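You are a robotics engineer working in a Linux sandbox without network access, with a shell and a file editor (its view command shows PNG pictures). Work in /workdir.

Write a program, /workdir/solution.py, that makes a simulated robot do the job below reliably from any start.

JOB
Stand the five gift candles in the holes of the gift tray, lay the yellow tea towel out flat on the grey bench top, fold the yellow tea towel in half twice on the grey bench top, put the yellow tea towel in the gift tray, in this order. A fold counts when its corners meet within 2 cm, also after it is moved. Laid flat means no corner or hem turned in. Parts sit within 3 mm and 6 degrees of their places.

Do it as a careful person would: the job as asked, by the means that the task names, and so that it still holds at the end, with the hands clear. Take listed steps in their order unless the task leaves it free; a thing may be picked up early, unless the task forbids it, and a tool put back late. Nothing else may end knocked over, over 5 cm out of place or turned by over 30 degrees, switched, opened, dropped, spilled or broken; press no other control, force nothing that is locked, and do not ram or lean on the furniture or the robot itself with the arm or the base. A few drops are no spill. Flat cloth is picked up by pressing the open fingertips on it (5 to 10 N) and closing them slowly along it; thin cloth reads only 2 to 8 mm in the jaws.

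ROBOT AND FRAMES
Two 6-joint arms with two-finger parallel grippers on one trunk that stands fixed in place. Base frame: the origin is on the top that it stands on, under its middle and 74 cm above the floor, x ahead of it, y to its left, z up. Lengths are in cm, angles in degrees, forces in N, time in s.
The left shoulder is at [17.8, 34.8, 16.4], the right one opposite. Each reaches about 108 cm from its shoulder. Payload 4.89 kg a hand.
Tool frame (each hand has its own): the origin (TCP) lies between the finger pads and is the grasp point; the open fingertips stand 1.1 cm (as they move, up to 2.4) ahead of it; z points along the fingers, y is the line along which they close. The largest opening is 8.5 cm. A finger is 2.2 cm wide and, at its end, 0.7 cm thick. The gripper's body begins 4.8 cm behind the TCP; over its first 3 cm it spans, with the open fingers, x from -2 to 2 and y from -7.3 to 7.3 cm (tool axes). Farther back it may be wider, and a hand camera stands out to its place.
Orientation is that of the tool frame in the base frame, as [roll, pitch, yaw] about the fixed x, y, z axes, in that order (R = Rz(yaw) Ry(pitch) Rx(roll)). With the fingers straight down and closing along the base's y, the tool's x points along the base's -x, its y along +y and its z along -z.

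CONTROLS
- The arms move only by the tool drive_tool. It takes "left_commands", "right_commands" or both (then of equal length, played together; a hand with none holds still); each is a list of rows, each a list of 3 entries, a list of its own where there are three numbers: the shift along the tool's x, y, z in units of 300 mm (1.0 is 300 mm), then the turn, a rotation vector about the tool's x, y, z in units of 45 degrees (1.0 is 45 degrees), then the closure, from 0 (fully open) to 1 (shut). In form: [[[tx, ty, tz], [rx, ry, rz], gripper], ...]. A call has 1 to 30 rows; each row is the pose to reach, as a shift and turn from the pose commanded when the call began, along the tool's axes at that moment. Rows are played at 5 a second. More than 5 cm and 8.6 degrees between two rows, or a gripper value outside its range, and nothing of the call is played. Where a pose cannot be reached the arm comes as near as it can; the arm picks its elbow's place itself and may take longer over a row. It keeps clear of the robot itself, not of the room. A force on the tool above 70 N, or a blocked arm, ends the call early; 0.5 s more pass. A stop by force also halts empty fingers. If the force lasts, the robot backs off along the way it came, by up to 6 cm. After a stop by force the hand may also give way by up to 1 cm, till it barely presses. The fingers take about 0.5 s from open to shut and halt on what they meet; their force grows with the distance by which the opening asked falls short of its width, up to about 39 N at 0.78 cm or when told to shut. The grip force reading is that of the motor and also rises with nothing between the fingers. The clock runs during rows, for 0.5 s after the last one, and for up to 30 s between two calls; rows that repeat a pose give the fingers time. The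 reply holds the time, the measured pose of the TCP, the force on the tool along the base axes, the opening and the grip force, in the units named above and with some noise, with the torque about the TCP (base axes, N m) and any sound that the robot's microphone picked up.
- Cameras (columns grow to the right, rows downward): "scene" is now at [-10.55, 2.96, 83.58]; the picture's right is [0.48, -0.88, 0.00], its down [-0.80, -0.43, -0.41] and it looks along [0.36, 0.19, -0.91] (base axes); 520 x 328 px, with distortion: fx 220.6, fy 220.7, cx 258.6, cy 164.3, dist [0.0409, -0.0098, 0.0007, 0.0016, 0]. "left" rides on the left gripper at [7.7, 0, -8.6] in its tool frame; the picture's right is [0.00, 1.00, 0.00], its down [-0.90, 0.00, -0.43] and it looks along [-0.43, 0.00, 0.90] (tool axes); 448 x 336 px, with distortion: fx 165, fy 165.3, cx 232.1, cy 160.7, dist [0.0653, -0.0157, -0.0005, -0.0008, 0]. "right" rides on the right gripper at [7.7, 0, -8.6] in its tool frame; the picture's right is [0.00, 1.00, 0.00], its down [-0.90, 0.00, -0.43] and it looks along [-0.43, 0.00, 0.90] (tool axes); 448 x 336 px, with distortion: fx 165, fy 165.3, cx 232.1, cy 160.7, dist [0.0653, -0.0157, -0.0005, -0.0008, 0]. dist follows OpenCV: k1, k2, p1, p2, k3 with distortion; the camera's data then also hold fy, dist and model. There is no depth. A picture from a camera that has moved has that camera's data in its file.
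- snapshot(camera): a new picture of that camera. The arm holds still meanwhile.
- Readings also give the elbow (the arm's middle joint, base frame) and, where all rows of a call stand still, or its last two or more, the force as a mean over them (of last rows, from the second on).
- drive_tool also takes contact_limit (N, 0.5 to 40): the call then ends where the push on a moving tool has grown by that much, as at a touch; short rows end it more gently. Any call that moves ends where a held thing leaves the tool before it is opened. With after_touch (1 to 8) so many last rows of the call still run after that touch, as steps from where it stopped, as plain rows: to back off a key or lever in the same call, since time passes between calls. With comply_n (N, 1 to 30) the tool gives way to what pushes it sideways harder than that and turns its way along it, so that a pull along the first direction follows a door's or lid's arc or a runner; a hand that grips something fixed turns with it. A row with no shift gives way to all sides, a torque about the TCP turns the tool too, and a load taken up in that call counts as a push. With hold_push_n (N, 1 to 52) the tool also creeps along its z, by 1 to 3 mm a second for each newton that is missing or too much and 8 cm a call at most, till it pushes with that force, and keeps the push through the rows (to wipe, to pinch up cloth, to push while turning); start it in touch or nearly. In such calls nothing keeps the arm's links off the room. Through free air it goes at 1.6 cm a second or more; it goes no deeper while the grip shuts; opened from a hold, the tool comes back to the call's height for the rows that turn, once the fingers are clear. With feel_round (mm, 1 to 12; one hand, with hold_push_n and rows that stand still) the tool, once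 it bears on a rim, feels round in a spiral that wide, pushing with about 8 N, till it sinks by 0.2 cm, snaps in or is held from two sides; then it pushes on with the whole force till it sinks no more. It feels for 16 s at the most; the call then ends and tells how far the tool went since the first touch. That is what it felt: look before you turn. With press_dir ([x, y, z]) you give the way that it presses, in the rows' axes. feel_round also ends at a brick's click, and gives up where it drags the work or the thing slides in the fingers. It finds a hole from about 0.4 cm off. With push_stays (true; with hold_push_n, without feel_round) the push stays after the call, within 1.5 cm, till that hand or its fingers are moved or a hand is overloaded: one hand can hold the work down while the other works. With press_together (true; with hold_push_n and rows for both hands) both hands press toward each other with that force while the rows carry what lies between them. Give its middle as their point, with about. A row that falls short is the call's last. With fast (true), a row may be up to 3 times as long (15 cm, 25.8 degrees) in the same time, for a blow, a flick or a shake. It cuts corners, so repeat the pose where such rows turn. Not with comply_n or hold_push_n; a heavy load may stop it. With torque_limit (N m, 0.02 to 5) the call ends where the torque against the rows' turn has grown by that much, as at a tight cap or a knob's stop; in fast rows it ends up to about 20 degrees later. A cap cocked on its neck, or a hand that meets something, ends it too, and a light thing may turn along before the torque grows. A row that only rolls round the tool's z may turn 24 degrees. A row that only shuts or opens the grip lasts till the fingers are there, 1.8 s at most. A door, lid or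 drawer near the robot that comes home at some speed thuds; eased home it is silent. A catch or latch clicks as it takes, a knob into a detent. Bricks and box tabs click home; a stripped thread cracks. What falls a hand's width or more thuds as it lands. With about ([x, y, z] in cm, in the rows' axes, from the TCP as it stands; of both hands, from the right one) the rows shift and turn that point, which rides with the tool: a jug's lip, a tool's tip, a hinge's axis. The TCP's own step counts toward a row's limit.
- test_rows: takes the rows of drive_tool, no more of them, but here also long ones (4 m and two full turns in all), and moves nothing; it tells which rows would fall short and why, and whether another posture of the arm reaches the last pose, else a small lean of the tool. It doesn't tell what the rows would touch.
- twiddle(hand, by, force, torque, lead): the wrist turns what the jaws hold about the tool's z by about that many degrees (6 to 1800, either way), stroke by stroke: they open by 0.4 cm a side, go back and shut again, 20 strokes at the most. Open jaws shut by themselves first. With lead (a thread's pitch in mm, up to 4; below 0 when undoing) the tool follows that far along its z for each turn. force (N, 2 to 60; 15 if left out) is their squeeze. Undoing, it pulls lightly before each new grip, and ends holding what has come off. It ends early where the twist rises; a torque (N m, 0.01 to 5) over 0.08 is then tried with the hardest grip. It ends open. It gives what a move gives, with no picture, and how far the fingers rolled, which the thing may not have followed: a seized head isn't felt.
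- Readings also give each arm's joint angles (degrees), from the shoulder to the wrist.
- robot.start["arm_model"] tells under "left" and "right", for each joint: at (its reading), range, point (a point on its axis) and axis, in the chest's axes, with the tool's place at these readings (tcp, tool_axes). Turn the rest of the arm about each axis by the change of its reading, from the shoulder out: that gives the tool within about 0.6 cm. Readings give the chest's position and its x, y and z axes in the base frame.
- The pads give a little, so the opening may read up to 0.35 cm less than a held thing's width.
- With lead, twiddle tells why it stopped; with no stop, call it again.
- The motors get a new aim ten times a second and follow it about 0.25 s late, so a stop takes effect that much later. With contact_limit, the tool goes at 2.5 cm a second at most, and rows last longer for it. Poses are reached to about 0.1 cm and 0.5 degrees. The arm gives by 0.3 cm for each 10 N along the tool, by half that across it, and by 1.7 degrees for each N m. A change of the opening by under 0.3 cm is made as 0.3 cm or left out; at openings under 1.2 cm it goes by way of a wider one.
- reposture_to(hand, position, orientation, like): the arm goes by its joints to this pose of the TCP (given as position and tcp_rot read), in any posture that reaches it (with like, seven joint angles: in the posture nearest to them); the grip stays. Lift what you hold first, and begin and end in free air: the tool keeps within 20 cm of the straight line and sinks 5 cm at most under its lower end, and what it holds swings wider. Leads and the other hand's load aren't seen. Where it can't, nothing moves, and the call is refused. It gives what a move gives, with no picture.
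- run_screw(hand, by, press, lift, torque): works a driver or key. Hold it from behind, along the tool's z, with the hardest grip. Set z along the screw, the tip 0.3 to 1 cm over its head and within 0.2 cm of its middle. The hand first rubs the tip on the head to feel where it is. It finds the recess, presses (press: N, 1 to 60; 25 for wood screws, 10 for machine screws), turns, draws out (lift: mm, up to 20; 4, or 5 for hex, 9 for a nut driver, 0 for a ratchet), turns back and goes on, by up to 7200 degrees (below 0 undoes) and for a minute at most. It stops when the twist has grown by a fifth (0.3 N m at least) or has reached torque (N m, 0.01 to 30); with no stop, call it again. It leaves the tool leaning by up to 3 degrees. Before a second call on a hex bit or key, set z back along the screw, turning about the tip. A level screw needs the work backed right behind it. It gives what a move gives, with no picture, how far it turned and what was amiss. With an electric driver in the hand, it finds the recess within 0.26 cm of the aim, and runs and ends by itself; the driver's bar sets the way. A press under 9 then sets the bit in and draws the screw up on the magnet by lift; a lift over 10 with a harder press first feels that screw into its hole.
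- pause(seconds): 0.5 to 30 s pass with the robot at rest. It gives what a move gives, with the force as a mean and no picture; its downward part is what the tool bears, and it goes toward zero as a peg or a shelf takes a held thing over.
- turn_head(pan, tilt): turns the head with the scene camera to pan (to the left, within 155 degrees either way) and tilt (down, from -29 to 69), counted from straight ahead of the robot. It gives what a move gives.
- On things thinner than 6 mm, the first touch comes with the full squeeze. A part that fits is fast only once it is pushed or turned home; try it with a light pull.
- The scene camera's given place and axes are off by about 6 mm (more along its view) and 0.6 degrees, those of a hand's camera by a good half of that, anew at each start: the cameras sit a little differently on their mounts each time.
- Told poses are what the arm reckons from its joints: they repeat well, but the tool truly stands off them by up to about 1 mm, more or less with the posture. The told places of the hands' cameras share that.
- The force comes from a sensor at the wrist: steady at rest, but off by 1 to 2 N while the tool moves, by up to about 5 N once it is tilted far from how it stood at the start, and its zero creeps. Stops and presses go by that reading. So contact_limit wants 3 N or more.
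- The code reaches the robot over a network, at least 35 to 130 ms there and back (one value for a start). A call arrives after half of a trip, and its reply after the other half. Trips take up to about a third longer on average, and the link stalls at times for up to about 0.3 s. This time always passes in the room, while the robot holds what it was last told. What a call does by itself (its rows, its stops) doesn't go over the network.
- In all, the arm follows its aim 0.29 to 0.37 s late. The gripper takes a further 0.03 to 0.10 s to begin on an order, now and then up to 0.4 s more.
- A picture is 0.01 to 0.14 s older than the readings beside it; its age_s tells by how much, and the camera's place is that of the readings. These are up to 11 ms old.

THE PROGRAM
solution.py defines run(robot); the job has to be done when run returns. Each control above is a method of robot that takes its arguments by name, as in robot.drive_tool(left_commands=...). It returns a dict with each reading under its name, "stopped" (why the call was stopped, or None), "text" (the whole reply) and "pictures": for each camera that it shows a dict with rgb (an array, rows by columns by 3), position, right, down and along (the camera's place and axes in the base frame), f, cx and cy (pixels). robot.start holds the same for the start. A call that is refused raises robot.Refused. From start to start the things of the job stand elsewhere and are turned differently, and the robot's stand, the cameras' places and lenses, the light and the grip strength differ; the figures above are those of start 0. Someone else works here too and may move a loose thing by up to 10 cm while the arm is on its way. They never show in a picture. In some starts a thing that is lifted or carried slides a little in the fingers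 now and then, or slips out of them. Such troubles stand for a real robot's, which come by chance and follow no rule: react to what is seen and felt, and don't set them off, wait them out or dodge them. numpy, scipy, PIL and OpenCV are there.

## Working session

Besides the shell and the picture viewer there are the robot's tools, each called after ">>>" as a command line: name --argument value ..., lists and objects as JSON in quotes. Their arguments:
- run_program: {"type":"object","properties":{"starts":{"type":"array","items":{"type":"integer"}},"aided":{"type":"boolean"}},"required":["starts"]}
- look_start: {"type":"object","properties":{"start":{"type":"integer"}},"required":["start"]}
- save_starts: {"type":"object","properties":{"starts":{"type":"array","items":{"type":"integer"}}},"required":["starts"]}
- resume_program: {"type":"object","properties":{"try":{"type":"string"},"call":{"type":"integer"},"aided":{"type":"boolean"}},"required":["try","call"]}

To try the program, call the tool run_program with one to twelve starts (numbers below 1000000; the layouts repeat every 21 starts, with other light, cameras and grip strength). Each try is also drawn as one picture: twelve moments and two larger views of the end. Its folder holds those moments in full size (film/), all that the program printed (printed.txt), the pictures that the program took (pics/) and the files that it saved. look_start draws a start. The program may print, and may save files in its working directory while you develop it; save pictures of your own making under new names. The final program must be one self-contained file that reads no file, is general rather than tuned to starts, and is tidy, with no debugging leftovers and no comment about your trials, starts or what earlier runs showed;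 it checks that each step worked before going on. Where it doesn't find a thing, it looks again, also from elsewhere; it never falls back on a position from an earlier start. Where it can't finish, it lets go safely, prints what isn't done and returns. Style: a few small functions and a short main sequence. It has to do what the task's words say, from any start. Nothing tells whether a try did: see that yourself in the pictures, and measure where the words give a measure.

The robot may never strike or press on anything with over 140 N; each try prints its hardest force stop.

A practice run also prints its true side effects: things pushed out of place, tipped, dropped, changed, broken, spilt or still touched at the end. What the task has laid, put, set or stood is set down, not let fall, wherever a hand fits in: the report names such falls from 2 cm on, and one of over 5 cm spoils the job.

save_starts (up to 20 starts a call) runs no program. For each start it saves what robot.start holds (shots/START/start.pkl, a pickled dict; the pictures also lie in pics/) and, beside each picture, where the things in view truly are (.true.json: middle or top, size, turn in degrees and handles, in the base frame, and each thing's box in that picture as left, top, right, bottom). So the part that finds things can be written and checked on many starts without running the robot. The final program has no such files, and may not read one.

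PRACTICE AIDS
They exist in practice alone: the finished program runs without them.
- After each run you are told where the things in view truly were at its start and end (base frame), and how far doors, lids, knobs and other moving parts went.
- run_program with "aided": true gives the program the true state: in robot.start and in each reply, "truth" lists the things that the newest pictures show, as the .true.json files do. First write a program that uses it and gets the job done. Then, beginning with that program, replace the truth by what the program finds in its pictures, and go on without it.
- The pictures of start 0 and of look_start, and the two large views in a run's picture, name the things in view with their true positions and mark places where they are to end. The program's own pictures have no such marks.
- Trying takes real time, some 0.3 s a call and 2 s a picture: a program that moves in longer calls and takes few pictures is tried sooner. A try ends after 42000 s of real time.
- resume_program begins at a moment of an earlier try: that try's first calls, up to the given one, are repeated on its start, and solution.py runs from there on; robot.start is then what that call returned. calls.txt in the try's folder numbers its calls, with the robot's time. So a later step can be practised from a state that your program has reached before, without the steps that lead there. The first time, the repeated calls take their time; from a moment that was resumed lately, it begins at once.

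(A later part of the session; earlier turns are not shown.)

View /workdir/v/a.png

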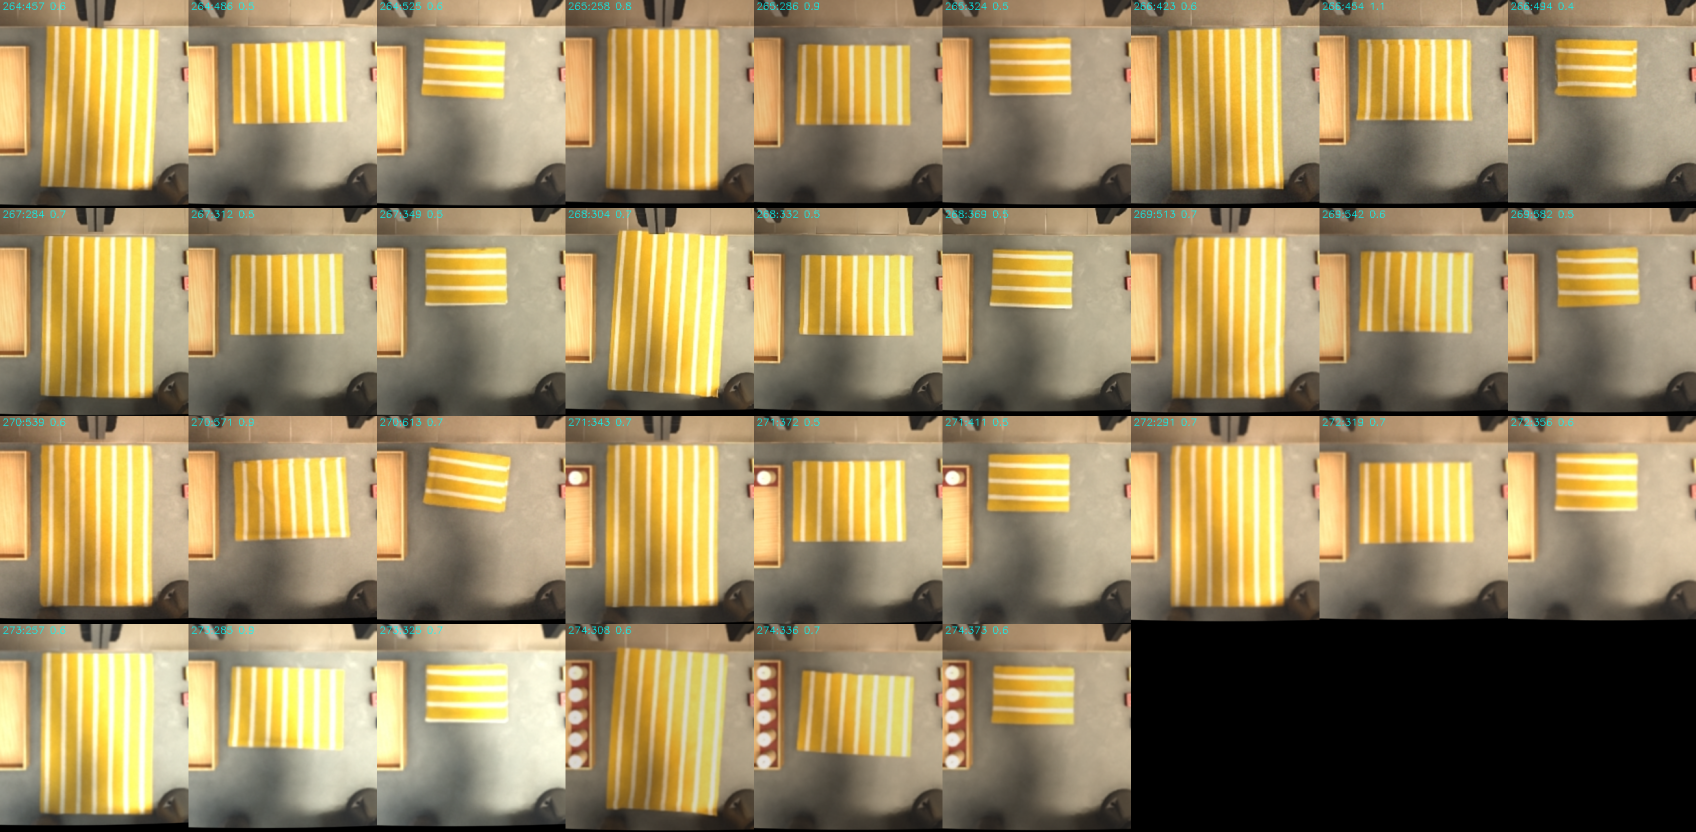

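View /workdir/v/b.png

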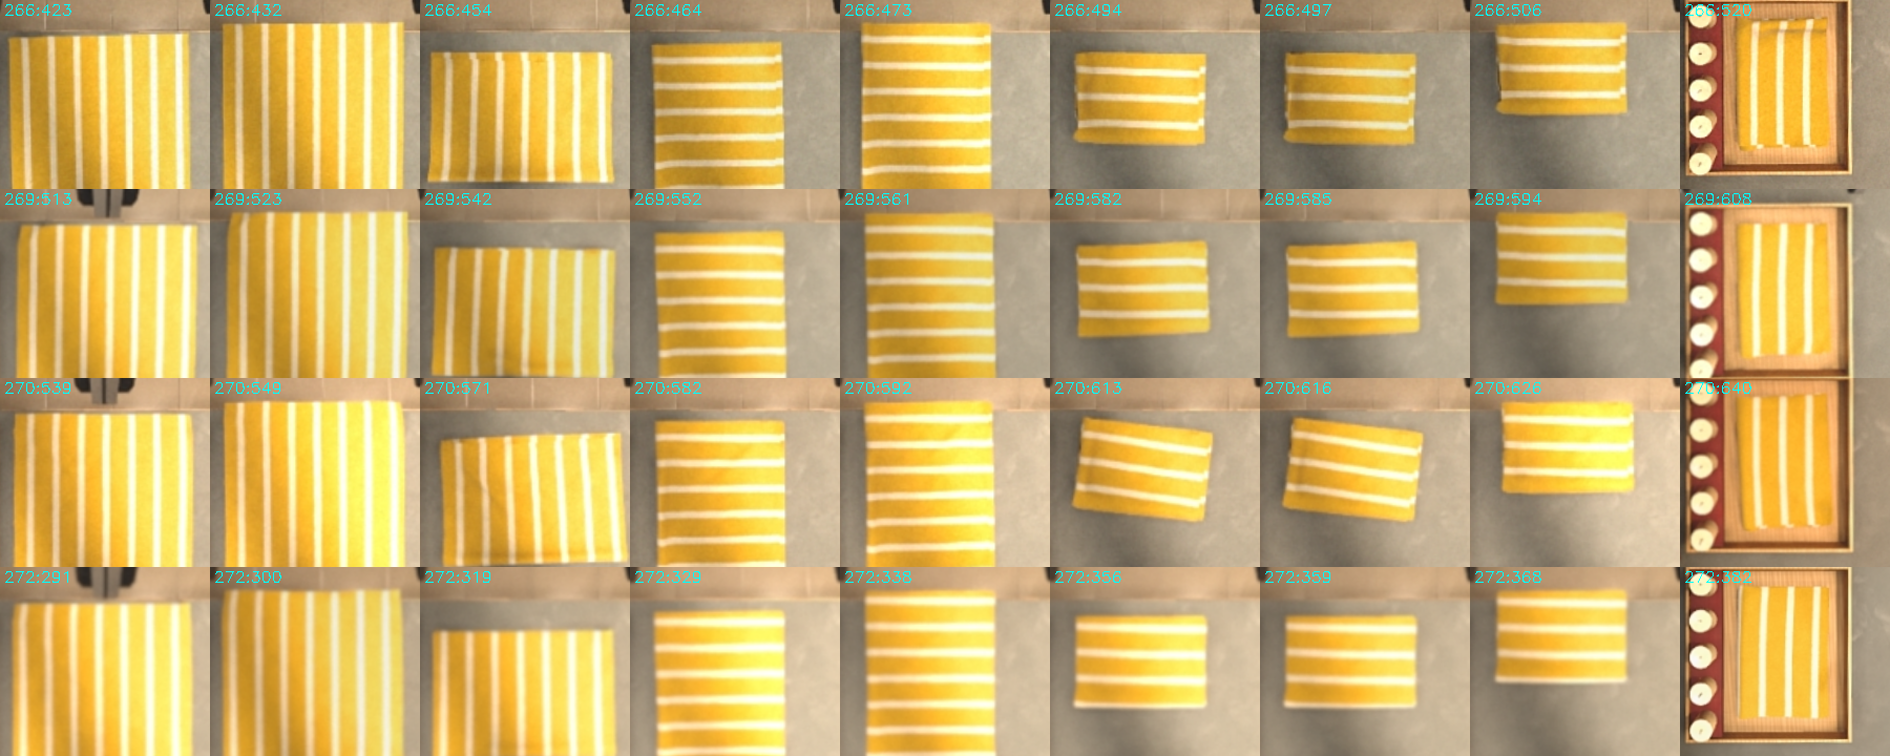

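```bash
cd /workdir; ls; wc -l src/*.py solution.py; cat src/e_towel.py
```

```text
__pycache__
all.sh
bak
cache.py
ck.py
cmp.py
cr.py
crop.py
cw.py
dry.py
ds.py
ed.py
ev.py
final.sh
fl.py
inter.py
lc.sh
lf.sh
lg.py
lg.sh
lh.py
lq.sh
lt.sh
ly.py
m59.py
m67.py
m68.py
mk.sh
mkr.py
mkset.py
mkx.py
mont.py
names.py
off.py
pics
pn.py
po.py
reg.py
reg2.py
rp.py
runs
sh2.py
shots
solution.py
src
st.py
start0
surv.py
sv.py
t1.py
t_seg.py
tab.py
tv.py
v
var.py
var2.py
zp.py
   242 src/a_core.py
    67 src/b_vision.py
   127 src/c_tray.py
    18 src/cam.py
   142 src/d_candle.py
   203 src/d_handle.py
    52 src/d_room.py
    74 src/dbg.py
    14 src/e1.py
    24 src/e2.py
    23 src/e3.py
    45 src/e4.py
    27 src/e5.py
   520 src/e_towel.py
    26 src/f_main.py
    28 src/kin.py
    24 src/kin0.py
    59 src/lib0.py
   193 src/old_towel.py
   248 src/old_towel2.py
   307 src/old_towel3.py
   383 src/old_towel4.py
    10 src/tray_stub.py
    19 src/x1.py
    12 src/x10.py
    17 src/x11.py
    13 src/x12.py
    25 src/x2.py
    14 src/x3.py
    22 src/x4.py
    25 src/x5.py
    15 src/x6.py
     7 src/x7.py
    23 src/x8.py
     7 src/x9.py
    12 src/y1.py
     4 src/y2.py
     3 src/y3.py
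    24 src/y4.py
     2 src/y5.py
  1338 solution.py
  4438 total


# ---------------------------------------------------------------- seeing the towel

TOWEL_LENGTH, TOWEL_WIDTH = 49.3, 34.3
LANE = -15.7        # y of the middle of the strip of bench between the tray and the right arm
NEAR_LIMIT = 5.2    # x of the towel's near hem when it just clears the robot
OVERHANG = 2.5      # how far an edge stands out over the bench's front to be taken by its faces
HELD = 1.5          # how deep such an edge then lies in the jaws
HEAP_AREA = 800     # a towel that covers less than this has no sides to go by


def local_mean(values, where, reach=1.5):
    total, weight = (cv2.GaussianBlur(np.float32(layer), (0, 0), reach * TopView.SCALE) for layer in (values * where, where))
    return (total + 1e-4 * total.sum() / (weight.sum() + 1e-9)) / (weight + 1e-4)


def cloth_in(view, allowed):
    """The largest patch of yellow and of the white stripes beside it."""
    red, green, blue = np.moveaxis(view.balanced(), -1, 0)
    glaring = (view.rgb[..., :2].min(-1) > 240) & (blue < 0.8 * green)
    yellow = glaring | (blue < 0.72 * green - 0.01) & (green > 0.55 * red) & (green < 1.1 * red)
    yellow = ndimage.binary_opening(allowed & yellow, disc(1))
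    away = ndimage.distance_transform_edt(~yellow) / view.SCALE
    on_bench = view.xy[..., 0] < BENCH_FRONT
    ground = allowed & on_bench & (away > 2.7) & (green > 0.35) & (abs(red - blue) < 0.3 * green)
    beside = allowed & (away < np.where(on_bench, 2.7, 0.5))
    bright = red > 0.55 * local_mean(red, ground) + 0.45 * local_mean(red, yellow)
    bright &= green > 0.92 * local_mean(green, yellow)      # red may be overexposed on the bench too
    unlike_bench = (red > 1.15 * local_mean(red, ground)) | (abs(blue / local_mean(blue, ground) - 1) > 0.13)
    cloth = cv2.morphologyEx(np.uint8(yellow | beside & bright & unlike_bench), cv2.MORPH_CLOSE, disc(view.SCALE))
    labels, count = ndimage.label(cloth)
    sizes = ndimage.sum(yellow, labels, range(1, count + 1))
    if count == 0 or sizes.max() < 5 * view.SCALE ** 2:
        raise Failed("the towel is not in view")
    return ndimage.binary_fill_holes(labels == 1 + sizes.argmax())


class Towel:
    """The towel's outline in one picture, or the part of it that lies around a place."""

    def __init__(self, picture, tray, around=None):
        self.view = view = TopView(picture, 0.2)
        allowed = ~view.covered_by(tray.box(half=TRAY_HALF + 0.9))
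        allowed &= (view.xy[..., 0] < BENCH_FRONT + 12) & (view.xy[..., 1] > LANE - 27)
        if around is not None:
            allowed &= norm(view.xy - around, axis=-1) < 9
        self.mask = cloth_in(view, allowed)
        self.area, self.middle = self.mask.sum() / view.SCALE ** 2, view.xy[self.mask].mean(0)
        cells = cv2.findContours(np.uint8(self.mask), cv2.RETR_EXTERNAL, cv2.CHAIN_APPROX_NONE)[0][0][:, 0]
        self.outline = view.xy[cells[:, 1], cells[:, 0]]
        self.yellowness = np.log(view.balanced()) @ [0, 1, -1]
        slope = np.tensordot([1, 1j], np.gradient(self.yellowness), 1)
        self.grain = -slope ** 2 * (ndimage.distance_transform_edt(self.mask) > view.SCALE)
        stripes = np.angle(self.grain.sum(), deg=True) / 2
        self.lengthwise, self.skew = abs(stripes) < 45, wrap(stripes, 90)
        self.nearly_flat = self.lengthwise and self.area > 0.75 * TOWEL_LENGTH * TOWEL_WIDTH
        self.far, self.near = (np.array([self.corner(self.skew + a), self.corner(self.skew - a)]) for a in (45, 135))

    def tip(self, toward):
        """The point of the outline that lies farthest toward a bearing."""
        return self.outline[np.argmax(self.outline @ heading(toward))]

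    def corner(self, toward):
        """The square corner that points toward a bearing."""
        near = self.outline[norm(self.outline - self.tip(toward), axis=1) < 3.5]
        return sum(np.quantile(near @ heading(a), 0.85) * heading(a) for a in (toward - 45, toward + 45))

    def misfit(self, length, width):
        """How far the outline is from a whole rectangle of this length along x and this width."""
        sides = [*(norm(self.far - self.near, axis=1) - length),
                 *(norm(np.diff([self.far, self.near], axis=1), axis=2)[:, 0] - width)]
        blunt = [norm(self.outline - corner, axis=1).min() for corner in (*self.far, *self.near)]
        log("misfit", np.array(sides), np.array(blunt), round((self.area - length * width) / (length + width), 2))  # dbg
        return np.abs([*sides, *blunt, (self.area - length * width) / (length + width)]).max()

    def covers(self, xy):
        return sample(self.mask, self.view.cells(xy)[None, None]).item() > 0.5

    def edge_from(self, tip, sense):
        """Points of the outline 1 cm apart, going round from a tip; sense 1 is clockwise."""
        points = np.roll(self.outline[::-sense], -norm(self.outline[::-sense] - tip, axis=1).argmin(), axis=0)[::3]
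        way = np.r_[0, np.cumsum(norm(np.diff(points, axis=0), axis=1))]
        return np.transpose([np.interp(range(40), way, values) for values in points.T])

    def stripes_at(self, xy):
        """The bearing of the stripes around a place, and how nearly parallel they are there."""
        grain = self.grain[norm(self.view.xy - xy, axis=-1) < 8]
        return np.angle(grain.sum(), deg=True) / 2, abs(grain.sum()) / (abs(grain).sum() + 1e-9)

    def hems_from(self, tip):
        """The two edges that leave a tip, each with its worth as a hem to hang the towel from.

        At one of the towel's own corners they run straight along and across the stripes, with a white stripe
        just inside the first. Hung from a whole short hem the towel falls open; hung from a long one, a short one does.
        """
        stripes, parallel = self.stripes_at(tip)
        edges = np.array([self.edge_from(tip, sense) for sense in (1, -1)])
        legs = bearing((edges[:, [5, 10]] - edges[:, [1, 4]]).T) + (0, 90)
        errors = np.r_[wrap(legs - legs[0, 0] + wrap(legs[0, 0] - stripes, 90)).ravel(), 80 * (1 - parallel)]
        first_along = abs(wrap(legs[0, 0] - stripes, 180)) < 45
        long, short = edges if first_along else edges[::-1]
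        bands = long[2:9] + np.multiply.outer([[1.4], [3.4]], unit(short[6] - short[1]))
        white, yellow = sample(self.yellowness, self.view.cells(bands)).mean(1)
        likely = (1 if white < 0.6 * yellow else 0.5) / (1 + np.mean(errors ** 2) / 50)
        return [(2 * likely, up_to_bend(long)[:25]), (likely * (3 if len(up_to_bend(short)) > 28 else 1), up_to_bend(short))]

    def hems(self):
        """Edges to hang the towel from, with their worth. A side that is turned in opens when it hangs from the other."""
        if self.nearly_flat:
            return [(1, self.edge_from(corner, sense)[:25]) for corner, sense in zip(self.far, (-1, 1))]
        tips = np.unique([self.tip(toward) for toward in range(0, 360, 15)], axis=0)
        return [hem for tip in tips for hem in self.hems_from(tip)]


def up_to_bend(edge):
    bends = abs(wrap(bearing((edge[8:] - edge[5:-3]).T) - bearing((edge[5:-3] - edge[:-8]).T)))
    return edge[:6 + np.argmax(np.r_[bends[:29], 90] > 50)]


def survey_towel(rig, tray):
    """The towel as seen from above; a tray that has strayed is first put back."""
    for _ in range(2):
        park(rig, "left")
        picture = look_at(rig, "right", (32, LANE), 54)
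        seen = find_tray(picture)
        if seen.is_at(tray):
            break
        slide_tray(rig, tray)
    towel = Towel(picture, seen); show_towel(rig, towel, "survey", *towel.far, *towel.near)  # dbg
    return Towel(picture, seen)


# ---------------------------------------------------------------- sliding the towel

def skimming(pose, opening, gap):
    """The pose raised or lowered so that its lowest fingertip is `gap` above the bench."""
    return at_height(pose, gap + abs(tool_axes(pose)[2]) @ [1.1, opening / 2 + 0.7, finger_reach(opening)])


def press_on(rig, poses):
    """Sets the fingertips down on what lies under them."""
    rig.move({hand: skimming(pose, rig.opening[hand], 1.6) for hand, pose in poses.items()}, step=2)
    for _ in range(4):
        before = {hand: rig.pose(hand) for hand in poses}
        rig.move(before, least=8, hold_push_n=7)
        if all(pose[2] - rig.pose(hand)[2] < 0.2 for hand, pose in before.items()):
            return


def slide(rig, places, pivot, *steps):
    """Moves the cloth under the fingertips; a step is (where the pivot goes, how far the cloth is turned by then)."""
    stops = np.array([[*pivot, 0]] + [[*xy, turn] for xy, turn in steps])
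    stops = np.concatenate([np.linspace(a, b, 2 + int(abs(b - a)[2] / 15)) for a, b in zip(stops, stops[1:])])
    paths = {}
    for hand, place in places.items():
        arm = place - pivot
        paths[hand] = np.array([pose_at(xy + norm(arm) * heading(bearing(arm) + turn), 2, turn - stops[-1, 2] / 2)
                                for *xy, turn in stops])
        paths[hand][:, 3] = max(rig.stance(hand, pose, [0])[3] for pose in paths[hand])
    rig.move({hand: rig.stance(hand, at_height(path[0], 11)) for hand, path in paths.items()}, 5.5)
    press_on(rig, {hand: path[0] for hand, path in paths.items()})
    rig.move({hand: path[1:] + rig.pose(hand) - path[0] for hand, path in paths.items()}, step=0.6, hold_push_n=8)
    rig.move({hand: [shifted(rig.pose(hand), UP), rig.stance(hand, shifted(rig.pose(hand), 6 * UP))] for hand in paths}, 6.5, least=4)


def clear_tray(rig, tray):
    """Slides the towel away if it lies against the tray or over it."""
    for _ in range(3):
        towel = survey_towel(rig, tray)
        nearest = towel.outline[tray.distance(towel.outline).argmin()]
        if tray.distance(nearest) > 1.6:
            return
        cloth = towel.view.xy[ndimage.binary_erosion(towel.mask, disc(8)) & (tray.distance(towel.view.xy) > 6)]
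        place = min(cloth, key=lambda xy: norm(xy - nearest), default=towel.middle)
        slide(rig, {"right": place}, place, (place + 9 * unit((42, LANE - 15) - place), 0))


def pull_in(rig, tray):
    """Slides the towel toward the robot until it no longer hangs over the bench's front."""
    for _ in range(3):
        towel = survey_towel(rig, tray)
        hem, room = towel.near.mean(0), towel.tip(180)[0] - NEAR_LIMIT
        if towel.tip(0)[0] < BENCH_FRONT + 0.3 or room < 0.6:
            return towel
        if towel.area > HEAP_AREA and towel.lengthwise and towel.covers(hem + (7, 0)):
            place, shift = hem + (7, 0), (-room, LANE - TOWEL_WIDTH / 2 - towel.near[1, 1])
        else:
            place, shift = towel.middle, (-min(room, 7), LANE - towel.middle[1])
        slide(rig, {"right": place}, place, (place + shift, 0))
    return survey_towel(rig, tray)


def push_out(rig, tray):
    """Slides the towel until its far edge stands out over the bench's front; gives the far corners.

    The way is measured while the edge lies on the bench: once it stands out it may droop, and seem to fall short.
    """
    for _ in range(3):
        left, right = pull_in(rig, tray).far
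        goal = (BENCH_FRONT + OVERHANG, np.clip(left[1], -2, 1.5))
        places = {"left": np.minimum(left - (8, 3), (BENCH_FRONT, -1.5)), "right": right - (8, -3)}
        slide(rig, places, left, (goal, 90 - bearing(left - right)))
        far = survey_towel(rig, tray).far
        if abs(far[:, 0] - goal[0] + 0.4).max() < 1.3 and abs(far[0, 1] + 1.5) < 4.5:
            return far
    raise Failed("the towel does not slide to the bench's edge")


def turn_folded(rig, towel):
    """Gives the once folded towel a quarter turn."""
    slide(rig, {"left": towel.middle + (-8, 11), "right": towel.middle + (8, -11)}, towel.middle,
          ((38, -19), -20), ((38, -19), -50), ((BENCH_FRONT - TOWEL_WIDTH / 2 - 1.5, -13), -90 - towel.skew))


# ---------------------------------------------------------------- holding the towel

def hem_pose(rig, hand, xy, z, pitch, ahead=0.0, opening=0.0):
    """The pose with the wrist tipped toward `ahead` by about `pitch`, and the lower fingertip at xy and z."""
    for more in (0, 8, -8, 16, -16, 24, -24, 32, -32, 40):
        pose = pose_at(xy, z, ahead - 90 * SIDE[hand], (pitch + more) * heading(ahead))
        _, across, along = tool_axes(pose).T
        pose = shifted(pose, -SIDE[hand] * opening / 2 * across - finger_reach(opening) * along)
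        if rig.margin(hand, pose) > 0.3:
            return pose
    raise Failed(f"the {hand} hand can't hold the towel at {np.round(xy)}")


def fingertips(rig):
    return np.array([rig.pose(hand)[:3] + finger_reach(0) * tool_axes(rig.pose(hand))[:, 2] for hand in HANDS])


def span_of(rig):
    return norm(np.subtract(*fingertips(rig)))


def carry(rig, paths, step, **options):
    rig.move(paths, step=step, **options)
    if not all(map(rig.holds, paths)):
        raise Failed("the towel is not in the fingers")
    if step < 1.6 and len(paths) > 1: rig.picture("right"); log_towel(rig, "carry"); log_depth(rig)  # dbg


def carry_edge(rig, origin, steps, ahead=0.0, span=None, step=1.5, **options):
    """Moves both hands side by side, facing `ahead`; a step is (way ahead from the origin, height, pitch)."""
    aside = (span or span_of(rig)) / 2 * heading(ahead + 90)
    carry(rig, {hand: [hem_pose(rig, hand, origin + way * heading(ahead) + SIDE[hand] * aside, z, pitch, ahead)
                       for way, z, pitch in steps] for hand in HANDS}, step, **options)


def slip_out(rig, ahead, *shifts):
    """Lifts the upper fingers and draws the lower ones away; a shift is (way ahead, way up)."""
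    tips = dict(zip(HANDS, fingertips(rig)))
    pitch = {hand: rig.pose(hand)[3:5] @ heading(ahead) for hand in HANDS}
    for way, up in ((0, 0), *shifts):
        rig.move({hand: hem_pose(rig, hand, tip[:2] + way * heading(ahead), tip[2] + up, pitch[hand], ahead, 3)
                  for hand, tip in tips.items()}, 3, step=1.2, least=4)
        rig.picture("right"); log_towel(rig, "slip_out")  # dbg


def grip_corners(rig, ys):
    """Lifts the overhang at these two y with the lower fingers and closes on it. Lets go unless both hands hold it flat."""
    def poses(*places, opening=7):
        return {hand: [hem_pose(rig, hand, (BENCH_FRONT + out, y), z, 58, 0, opening) for out, z in places]
                for hand, y in zip(HANDS, ys)}

    way_in = (2, 9), (5.5, 2), (5.5, -3.3)
    rig.move(poses(*way_in), 7, settle=2)
    rig.move(poses((1.5, -3.3), (1.1, -2), (1.4, -0.4), (1.3, 0.5)), step=0.6)
    rig.picture("right"); log_towel(rig, "low")  # dbg
    rig.move(poses((1.1, 0.7), (0.7, 1.5), opening=1.4), 1.4, least=7)
    rig.move(poses((0.6, 1.5), opening=0), 0, least=4, settle=1)
    rig.picture("right"); log_towel(rig, "shut")  # dbg
    log("widths", [rig.width(hand) for hand in HANDS])  # dbg
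    if all(rig.holds(hand) and rig.width(hand) < 0.95 for hand in HANDS):
        return True
    rig.move(poses((0.9, 1.6), (5.5, 2), (2, 9)), 7, step=1.2, least=6)
    return False


def take_far_edge(rig, tray, inset=2.6):
    """Takes the far corners by their faces."""
    for _ in range(3):
        if grip_corners(rig, push_out(rig, tray)[:, 1] + (-inset, inset)):
            return
    raise Failed("the fingers don't get hold of the towel's corners")


# ---------------------------------------------------------------- spreading the towel

def pinches(rig, hand, tray, towel, edge, yaw):
    """The poses and strokes along an edge that leave room for one finger on the cloth and one beside it."""
    found = []
    for place, onward in zip(edge[1:11], edge[6:]):
        outward = bearing(onward - place) + 90
        outward += 180 * towel.covers((place + onward) / 2 + 1.5 * heading(outward))
        inner, outer = place - 3.6 * heading(outward), place + heading(outward)
        if towel.covers(inner) and inner[0] < BENCH_FRONT - 1 and min(map(tray.distance, (inner, outer))) > 1.5:
            turned = yaw + wrap(outward + 90 - yaw, 180)
            for lean in (0, 15, -15, 30, -30, 42, -42):
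                pose = pose_at((inner + outer) / 2, 2.5, turned, lean * heading(turned))
                if min(rig.margin(hand, pose), rig.margin(hand, at_height(pose, 11))) > 0.3:
                    found.append((pose, inner - outer))
                    break
    return found


def making_way(rig, left, right):
    """The left hand's pose, tipped outward if the right hand works between it and the robot."""
    if left[0] - right[0] < left[1] - right[1]:
        return left
    return max((pose_at(left, left[2], left[5], 30 * heading(way)) for way in (0, 30, 60, 90)),
               key=lambda pose: min(rig.margin("left", pose), 1))


def choose_hem(rig, tray, towel):
    """The pinches on the most promising edge, for both hands if they have room, and the hand at its corner."""
    rim = towel.edge_from(towel.tip(-20), -1)[:32]
    for worth, edge in sorted(towel.hems() + [(0.3, rim)], key=lambda hem: -hem[0] * RANDOM.uniform(0.8, 1.2)):
        for at_corner in sorted(HANDS, key=lambda hand: SIDE[hand] * (edge[-1] - edge[0])[1]):
            ends = dict(zip(HANDS, (edge, edge[::-1])[::SIDE[at_corner]]))
            turn = wrap(bearing(ends["left"][0] - ends["right"][0]) - 90)
            plan = {hand: pinches(rig, hand, tray, towel, ends[hand], turn - SIDE[hand] * 90) for hand in HANDS}
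            if not all(plan.values()) or abs(turn) > 120:
                continue
            left, right = (plan[hand][0][0] for hand in HANDS)
            if rig.apart(making_way(rig, left, right), right) > 16:
                log("hem", round(worth, 2), len(edge), at_corner, round(turn)); HEM[:] = worth, edge  # dbg
                return plan, at_corner
    return {"right": pinches(rig, "right", tray, towel, rim, 90)}, "right"


def pinch_edge(rig, hand, places):
    """Holds the cloth down with one finger and scoops its edge up with the other."""
    for pose, stroke in places[:5:2]:
        rig.move({hand: at_height(pose, 11)}, norm(stroke))
        press_on(rig, {hand: pose})
        rig.move({hand: shifted(rig.pose(hand), stroke / 2)}, 0, least=14, settle=2, hold_push_n=7)
        log("pinch", hand, rig.pose(hand), "->", rig.width(hand))  # dbg
        rig.move({hand: shifted(rig.pose(hand), 0.6 * UP)})
        if rig.holds(hand):
            return
    raise Failed(f"the {hand} hand can't get hold of the towel's edge")


def stretch(rig):
    """Lifts the towel clear of the bench and draws it taut between the hands; gives their distance."""
    carry_edge(rig, (40, LANE), [(0, 51, 0)], span=span_of(rig) - 1, step=2.5)
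    carry_edge(rig, (40, LANE), [(0, 51, 0)], span=58, step=0.5, contact_limit=3.5)
    log("span", round(span_of(rig), 1))  # dbg
    return span_of(rig) - 1


def drag_on(rig, span, side=0):
    """Lowers the towel in front of the bench and draws it on over the edge, which strokes it open."""
    steps = (62, 51, 0), (62, 20, 0), (48, 14, 0), (32, 8, 0), (25, 7, 0), (21, 1.5, 0)
    span = span if span < TOWEL_WIDTH else 24
    carry_edge(rig, (0, LANE + side * max(30 - span, 0) / 3), steps, span=span, step=2.5)
    slip_out(rig, 0, (-2.5, 0), (1, 2), (1, 8))


def set_down(rig):
    """Lays whatever cloth the hands still hold on the bench and lets go of it."""
    holding = list(filter(rig.holds, HANDS))
    places = {hand: (LANE + 9 * SIDE[hand] * (len(holding) - 1)) for hand in holding}
    try:
        for hand in set(HANDS) - set(holding):
            rig.grip([hand], FULL_OPENING)
            park(rig, hand)
        if holding:
            rig.move({hand: [rig.stance(hand, pose_at((x, y), z, -90 * SIDE[hand])) for x, z in ((48, 45), (27, 3.5))]
                      for hand, y in places.items()}, step=2.5)
            rig.grip(holding, 6)
            park(rig, *holding)
    except Failed:
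        let_go(rig, *HANDS)


def smooth_corners(rig, towel):
    """Strokes outward over the far corners, which opens one that is turned up."""
    paths = {hand: [skimming(pose_at(corner - back * heading(45 * SIDE[hand]), 0, -45 * SIDE[hand]), 0, gap)
                    for back, gap in ((7, 8), (7, 0.9), (3, 0.55), (0.5, 0.45), (0.5, 0.1), (0.5, 8))]
             for hand, corner in zip(HANDS, towel.far)}
    rig.move({hand: path[0] for hand, path in paths.items()}, 0)
    rig.move(paths, step=0.8)


def spread_once(rig, tray, towel):
    """Hangs the towel from its best edge and lays it down again."""
    lacking = TOWEL_WIDTH - norm(np.subtract(*towel.far))
    log("spread", round(towel.area), "lengthwise" if towel.lengthwise else "crosswise", round(lacking, 1))  # dbg
    if towel.nearly_flat and -1.5 < lacking < RANDOM.uniform(1, 3):
        take_far_edge(rig, tray, inset=1.8 + max(lacking, 0))
        carry_edge(rig, (BENCH_FRONT, fingertips(rig)[:, 1].mean()), [(1.5, 6, 40), (7, 38, 0)], step=2.5)
        return drag_on(rig, span_of(rig))
    plan, at_corner = choose_hem(rig, tray, towel)
    show_towel(rig, towel, "pinch", *[places[0][0][:2] for places in plan.values() if places])  # dbg
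    park(rig, "right")
    if "left" not in plan:
        pinch_edge(rig, "right", plan["right"])
        return set_down(rig)
    pinch_edge(rig, "left", plan["left"])
    rig.move({"left": making_way(rig, rig.pose("left"), plan["right"][0][0])})
    pinch_edge(rig, "right", plan["right"])
    drag_on(rig, stretch(rig), SIDE[at_corner])


def spread_towel(rig, tray):
    for within in np.linspace(0.7, 1.6, 20).clip(1):
        try:
            towel = pull_in(rig, tray)
            if towel.lengthwise and towel.area > 1500 and tray.distance(towel.far[0]) > 1.5:
                smooth_corners(rig, towel)
                towel = survey_towel(rig, tray)
            if towel.misfit(TOWEL_LENGTH, TOWEL_WIDTH) < within:
                return
            spread_once(rig, tray, towel)
        except Failed as trouble:
            print("Spreading the towel anew:", trouble)
            log("TROUBLE", trouble)  # dbg
            set_down(rig)
    raise Failed("the towel does not lie flat")


# ---------------------------------------------------------------- folding the towel

def lower_hem(rig, tray, near):
    """The middle of the hem that lies under the held one, and the bearing square to it."""
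    left, right = (Towel(rig.picture(hand), tray, near + (0, SIDE[hand] * span_of(rig) / 2)).corner(45 * SIDE[hand])
                   for hand in HANDS)
    log("under", left, right)  # dbg
    return (left + right) / 2, bearing(left - right) - 90


def fold(rig, tray, length, width, within):
    """Takes up the far edge, draws the other on over the bench's front, and lays the first back on it."""
    take_far_edge(rig, tray)
    free = length - HELD
    hem = np.array([BENCH_FRONT, fingertips(rig)[:, 1].mean()])
    carry_edge(rig, hem, [(1.5, 6, 40), (4.5, free - 12, 0), (5.5, free + 1, 0), (5.5, free - 6, 0)], step=2)
    for way in np.arange(0, 9, 2.5) + 2 * np.sqrt(free):
        carry_edge(rig, (BENCH_FRONT, hem[1]), [(-way, free - 4, 0)], step=1.2)
        hem, ahead = lower_hem(rig, tray, np.array([BENCH_FRONT - 5, hem[1]]))
        if hem[0] < BENCH_FRONT - 2:
            break
    low = free - length / 2 - 3
    # On this slope the upper half hangs straight down, so it doesn't pull the crease away from the middle.
    slope = [(1.8 - HELD - z, z, pitch) for z, pitch in ((low, 10), (10, 15), (4, 45))]
    carry_edge(rig, hem, [(-length / 2 - 2, low + 1, 10), *slope[:2]], ahead, step=1.2)
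    hem, ahead = lower_hem(rig, tray, hem)
    carry_edge(rig, hem, [slope[2], (0.3 - HELD, 1.4, 50)], ahead, step=0.8)
    slip_out(rig, ahead, (4, 0), (4, 7))
    towel = survey_towel(rig, tray)
    log_fold(rig)  # dbg
    if towel.misfit(length / 2, width) > within:
        raise Failed("the towel's corners don't meet")
    return towel


def put_in_tray(rig, tray):
    """Carries the folded towel by its open edge and lays it on the tray's floor, clear of the candles."""
    take_far_edge(rig, tray)
    length = TOWEL_WIDTH / 2 - HELD
    ahead = wrap(tray.yaw + 45, 180) - 45
    landing = tray.points([*FLOOR_MIDDLE, 0])[:2] - 10 * heading(ahead)
    carry_edge(rig, fingertips(rig).mean(0)[:2], [(0, 6, 40), (-8, length + 8, 30)], step=2)
    carry_edge(rig, (42, 3), [(0, length + 8, 30)], ahead / 2)
    touch_down = (2, length + 8, 45), (1, length + 2.2, 45), (0, length + 1.7, 45), (0.7, length, 45)
    lay_taut = (6.7, length - 3.7, 38), (length - 2.7, 6.5, 30), (length + 0.3, 2.4, 26)
    carry_edge(rig, landing, touch_down + lay_taut, ahead)
    slip_out(rig, ahead, (2, 1.3), (2.5, 9))


def cloth_on_tray(rig):
    """The tray, and the points of the towel's yellow stripes on it, counted from the middle of its floor."""
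    park(rig, *HANDS)
    tray, picture = locate_tray(rig)
    view = TopView(picture, 1.2)
    yellow = ndimage.binary_opening(redness(view.rgb) < -0.4, disc(1)) & (tray.distance(view.xy) < 1)
    dump("tray_survey", view.rgb[360:40:-1, 640:290:-1]); log_fold(rig)  # dbg
    return tray, tray.local(view.xy[yellow]) - FLOOR_MIDDLE


def check_packed(rig, within):
    cloth = cloth_on_tray(rig)[1]
    if not len(cloth) or (abs(cloth) > FLOOR_HALF + 0.8).any():
        raise Failed("the towel is not on the tray's floor")
    excess = np.sort(cv2.minAreaRect(np.float32(cloth))[1]) - (TOWEL_WIDTH / 2, TOWEL_LENGTH / 2)
    log("excess", excess, cloth.min(0), cloth.max(0))  # dbg
    if excess.max() > within or excess.min() < -2.5:
        raise Failed("the towel has lost its fold")


def lift_out(rig):
    """Pinches the towel up if it lies in the tray, and lays it on the bench."""
    tray, cloth = cloth_on_tray(rig)
    inner = cloth[(abs(cloth) < FLOOR_HALF - 7).all(1)]
    if len(inner) > 10 * TopView.SCALE ** 2:
        pose = rig.stance("left", pose_at(tray.points([*(FLOOR_MIDDLE + inner.mean(0)), 0]), 3, wrap(tray.yaw + 45, 180) - 45))
        pinch_edge(rig, "left", [(pose, 6 * heading(pose[5] + 90))] * 5)
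        rig.move({"left": rig.stance("left", at_height(pose, 52))}, step=2.5)
        set_down(rig)


def pack_towel(rig, tray):
    for attempt, within in enumerate((0.85, 0.95, 1.2, 1.5)):
        try:
            if attempt:
                lift_out(rig)
            spread_towel(rig, tray)
            log("STAGE flat", rig.robot.n)  # dbg
            turn_folded(rig, fold(rig, tray, TOWEL_LENGTH, TOWEL_WIDTH, within + 0.75))
            fold(rig, tray, TOWEL_WIDTH, TOWEL_LENGTH / 2, within)
            put_in_tray(rig, tray)
            return check_packed(rig, within + 0.25)
        except Failed as trouble:
            print("Starting over with the towel:", trouble)
            log("TROUBLE", trouble)  # dbg
            set_down(rig)
    raise Failed("the folded towel is not in the tray")
```

```bash
cd /workdir; cat src/f_main.py; cat src/dbg.py; cat mkx.py; cat src/y3.py; cat src/y5.py; cat m68.py; ls runs | tail -20
```

```text
# ---------------------------------------------------------------- the job

def run(robot):
    rig = Rig(robot)
    rig = make_rig(robot)  # dbg
    to_do = ["stand the candles in the tray", "spread and fold the towel and lay it in the tray"]
    try:
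        clear_tray(rig, calibrate(rig))
        log("mount", {h: m.round(3).tolist() for h, m in rig.mount.items()})  # dbg
        home = stand_candles(rig)
        to_do = [to_do[1], "put the tray back"]
        log("STAGE candles", rig.robot.n)  # dbg
        try:
            pack_towel(rig, slide_tray(rig, out_of_lane(home)))
            to_do.pop(0)
        finally:
            slide_tray(rig, home)
            to_do.pop()
        if not survey_holes(rig)[1].all():
            print("Not done: a candle seems no longer to stand in its hole.")
    except (Failed, robot.Refused) as trouble:
        let_go(rig, *HANDS)
        print(f"Not done: {'; '.join(to_do) or 'the last check'}. Reason: {trouble}")
        log("FAILED", trouble)  # dbg
import pickle, time
T0 = time.time()
def log(*a):
    with np.printoptions(precision=2, suppress=True, linewidth=200):
        print(*a, file=open('log.txt', 'a'))
def check_path(rig, paths, points):
    for k, hand in enumerate(paths):
        m = [rig.margin(hand, p) for p in points[1::2, k]]
        if min(m) < 0: log('   !! margin', hand, round(min(m), 1), points[1::2, k][int(np.argmin(m))])
def log_move(rig, paths):
    s = rig.state
    for h in paths:
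        log(f"   . {rig.robot.n} t={s['time']} {h}", rig.pose(h), 'F', s[h + '_wrist_force'], 'w', s[h + '_width'], s[h + '_grip_force'])
    for line in s['text'].split('\n'):
        if not line.startswith(('time', 'left_', 'right_', 'chest', 'head', 'left joints', 'right joints', 'stops so', 'hardest', 'the hardest')) and 'hardest' not in line:
            log('   !' if 'as much as was asked' in line else '   !!', line[:50] if 'as much as was asked' in line else line)
def truth(rig, name):
    return [t for t in (getattr(rig, 'truth', None) or []) if t['name'] == name and 'centre' in t]
def log_towel(rig, tag):
    t = truth(rig, 'yellow tea towel')
    log('#', tag, 'call', rig.robot.n, 't', rig.state['time'], 'real', round(time.time() - T0), *([t[0]['own_corners'], t[0]['lies_open'], t[0]['top_z']] if t else []))
NDUMP = [0]
def dump(name, rgb):
    cv2.imwrite(f'd{NDUMP[0]:03d}_{name}.png', np.ascontiguousarray(np.clip(rgb, 0, 255).astype(np.uint8)[:, :, ::-1])); NDUMP[0] += 1
def show_towel(rig, towel, tag, *marks):
    log_towel(rig, tag)
    v = towel.view; im = v.rgb.copy()
    cv2.polylines(im, [np.round(v.cells(towel.outline)).astype(np.int32)], True, (0, 0, 255), 1)
    for p in marks:
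        cv2.drawMarker(im, tuple(np.round(v.cells(np.array(p))).astype(int).tolist()), (255, 0, 0), 0, 7)
    for t in truth(rig, 'yellow tea towel'):
        for c in t['own_corners']:
            cv2.circle(im, tuple(np.round(v.cells(np.array(c))).astype(int).tolist()), 3, (0, 255, 0), 1)
    log('  area', round(towel.area), *marks)
    dump(tag, im[360:40:-1, 440:90:-1])
class Counted:
    def __init__(self, robot): self.r, self.n, self.start, self.Refused = robot, 0, robot.start, robot.Refused
    def __getattr__(self, name):
        def call(**k):
            self.n += 1
            return getattr(self.r, name)(**k)
        return call
def make_rig(robot):
    robot = Counted(robot)
    if 'arm_model' not in robot.start:
        robot.start = dict(robot.start, arm_model={'left': {'point': [[6, 42, 0]]}, 'right': {'point': [[6, -42, 0]]}})
    rig = Rig(robot); rig.truth = robot.start.get('truth')
    for h in HANDS:
        if rig.width(h) < 1.2: rig.opening[h] = 0
    return rig
def log_candle(rig, tag, *cs):
    T = truth(rig, 'gift candle'); out = []
    for c in cs:
        if T:
            t = min(T, key=lambda t: norm(t['centre'] - c.middle)); out += [(c.middle - t['centre']) @ tool_axes(rig.pose('left')), f"{c.tilt:.0f}:{t['tilt']} s{c.score:.2f}"]
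        else: out += [c.middle, f"{c.tilt:.0f} s{c.score:.2f}"]
    if out: log(' ', tag, rig.robot.n, *out)
def keep(rig, pictures, **k):
    ps = [{a: b for a, b in p.items() if a != 'layers'} for p in (pictures if isinstance(pictures, list) else [pictures])]
    pickle.dump(dict(pictures=ps, truth=rig.truth, pose=rig.pose('left'), n=rig.robot.n, **k), open('keep.pkl', 'ab'))
FITS, WICK, GOAL, HEM = [], [], [], []
OFFSETS = []
def test_offset():
    o = OFFSETS.pop(0) if OFFSETS else (0, 0)
    if any(o): log('  OFFSET', o)
    return o
def log_fold(rig):
    for t in truth(rig, 'yellow tea towel'):
        c = np.array(t['own_corners']); d = np.sort([norm(a - b) for a, b in itertools.combinations(c, 2)])
        log('STAGE fold', rig.robot.n, d[d < 12].round(1), t['top_z'], t['centre'])
def log_depth(rig):
    for t in truth(rig, 'yellow tea towel'):
        c = np.array(t['own_corners'])
        log('depth', *[((c - tip) @ tool_axes(rig.pose(h))[:, 2])[norm(c - tip, axis=1) < 6].round(1) * -1 for h, tip in zip(HANDS, fingertips(rig))])
"""Builds a resume experiment: mkx.py module run ; the module defines trial(rig, tray)."""
import sys,os
r=f'runs/{sys.argv[2]}'
if os.path.exists(r+'/log.txt'): mt=[l for l in open(r+'/log.txt') if l.startswith('mount')][0][6:].strip()
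else:
    import rp; rp.pictures(r); mt=str({h:m.round(3).tolist() for h,m in rp.MOUNT.items()})
open('src/x7.py','w').write(f'''def run(robot):
    rig = make_rig(robot)
    rig.mount = {{h: np.array(m) for h, m in {mt}.items()}}; log('mount', {mt})
    try:
        trial(rig, find_tray(look_at(rig, "right", (32, LANE), 54)))
    except Failed as e:
        log('FAILED', e); log(rig.state['text']); rig.picture('right'); log_towel(rig, 'end')
''')
os.system(f'./mk.sh a_core dbg b_vision c_tray d_candle d_handle d_room e_towel f_main {sys.argv[1]} x7')
def trial(rig, tray):
    log('tray', tray.middle, tray.yaw)
    put_in_tray(rig, tray); check_packed(rig, 1.1)
def trial(rig, tray):
    stand_candles(rig)
import numpy as np,itertools
D={264:((30.8,17.7,108),[(33.3,30.6),(27.3,28.7),(39.2,32.5),(21.4,26.9),(15.5,25.0)],[[22.2,4.1,1.3],[22.5,3.4,0.6],[22.5,3.4,0.8],[22.1,3.8,1.1]]),
265:((33.2,18.3,107),[(36.0,31.1),(23.9,27.5),(41.9,32.8),(30.0,29.3),(18.0,25.8)],[[24.5,3.8,0.9],[25.1,4.1,1.0],[24.5,4.8,1.3],[24.7,3.8,0.7]]),
266:((34.9,18.9,87),[(35.5,30.4),(41.7,30.1),(29.4,30.7),(23.1,31.2),(47.9,29.7)],[[22.3,8.2,0.8],[22.5,8.2,0.6],[23.6,7.8,0.6],[23.3,9.4,1.7]]),
267:((32.9,16.6,78),[(47.4,25.3),(35.2,27.9),(41.3,26.6),(23.1,30.3),(29.1,29.1)],[[18.6,7.7,0.7],[18.9,7.9,0.9],[18.7,8.7,1.1],[18.8,7.5,0.6]]),
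268:((29.6,17.2,79),[(19.7,30.9),(37.9,27.4),(43.9,26.1),(31.8,28.5),(25.8,29.7)],[[15.3,9.2,0.6],[16.0,9.1,1.1],[15.8,8.8,0.9],[15.7,8.8,0.7]]),
269:((30.3,19.6,100),[(34.4,32.1),(28.3,30.9),(16.0,28.7),(40.4,33.1),(22.1,29.8)],[[20.8,6.4,0.9],[20.5,5.9,0.7],[21.0,5.9,0.6],[20.5,7.7,1.8]]),
270:((35.0,15.5,89),[(35.2,27.1),(41.4,27.0),(29.0,27.1),(22.8,27.2),(47.6,26.9)],[[23.3,5.1,1.9],[23.9,3.7,0.6],[23.1,3.7,0.7],[23.0,4.3,1.6]]),
271:((26.7,16.7,15),[(37.8,19.6),(36.2,25.6),(39.4,13.6),(40.9,7.6),(34.6,31.6)],[[35.1,6.4,1.5],[35.2,6.2,1.0],[35.2,6.3,0.8],[34.4,5.9,1.4]]),
272:((34.0,19.5,89),[(40.5,30.8),(46.7,30.7),(34.3,31.0),(28.1,31.1),(21.9,31.2)],[[21.4,8.4,0.8],[21.7,8.4,1.0],[21.4,9.4,1.4],[21.4,8.3,0.6]]),
273:((33.8,18.9,98),[(38.3,31.2),(44.5,32.0),(26.1,29.4),(32.2,30.2),(19.8,28.6)],[[23.4,6.3,0.7],[23.5,6.3,0.9],[23.6,6.9,1.1],[23.7,6.2,0.6]]),
274:((35.9,21.1,-86),[(36.6,9.7),(42.9,10.0),(30.5,9.2),(24.3,8.8),(49.0,10.5)],[[24.0,15.0,1.3],[24.7,14.4,1.0],[23.9,14.9,1.1],[23.9,15.1,1.5]])}
for k,((x,y,a),cs,co) in D.items():
    best=9
    for da in np.linspace(-.5,.5,11):
        t=np.radians(a+da);R=np.array([[np.cos(t),-np.sin(t)],[np.sin(t),np.cos(t)]])
        H=np.array([[11.5,6.2*i] for i in range(-2,3)])@R.T+(x,y)
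        best=min(best,np.linalg.norm(H[:,None]-np.array(cs),axis=2).min(1).max())
    print(k,'candle off',round(best,2),'spread',round(max(np.linalg.norm(np.subtract(p,q)) for p,q in itertools.combinations(co,2)),2))
067_start255
067_start256
067_start257
067_start258
067_start259
067_start260
067_start261
067_start262
067_start263
068_start264
068_start265
068_start266
068_start267
068_start268
068_start269
068_start270
068_start271
068_start272
068_start273
068_start274
```

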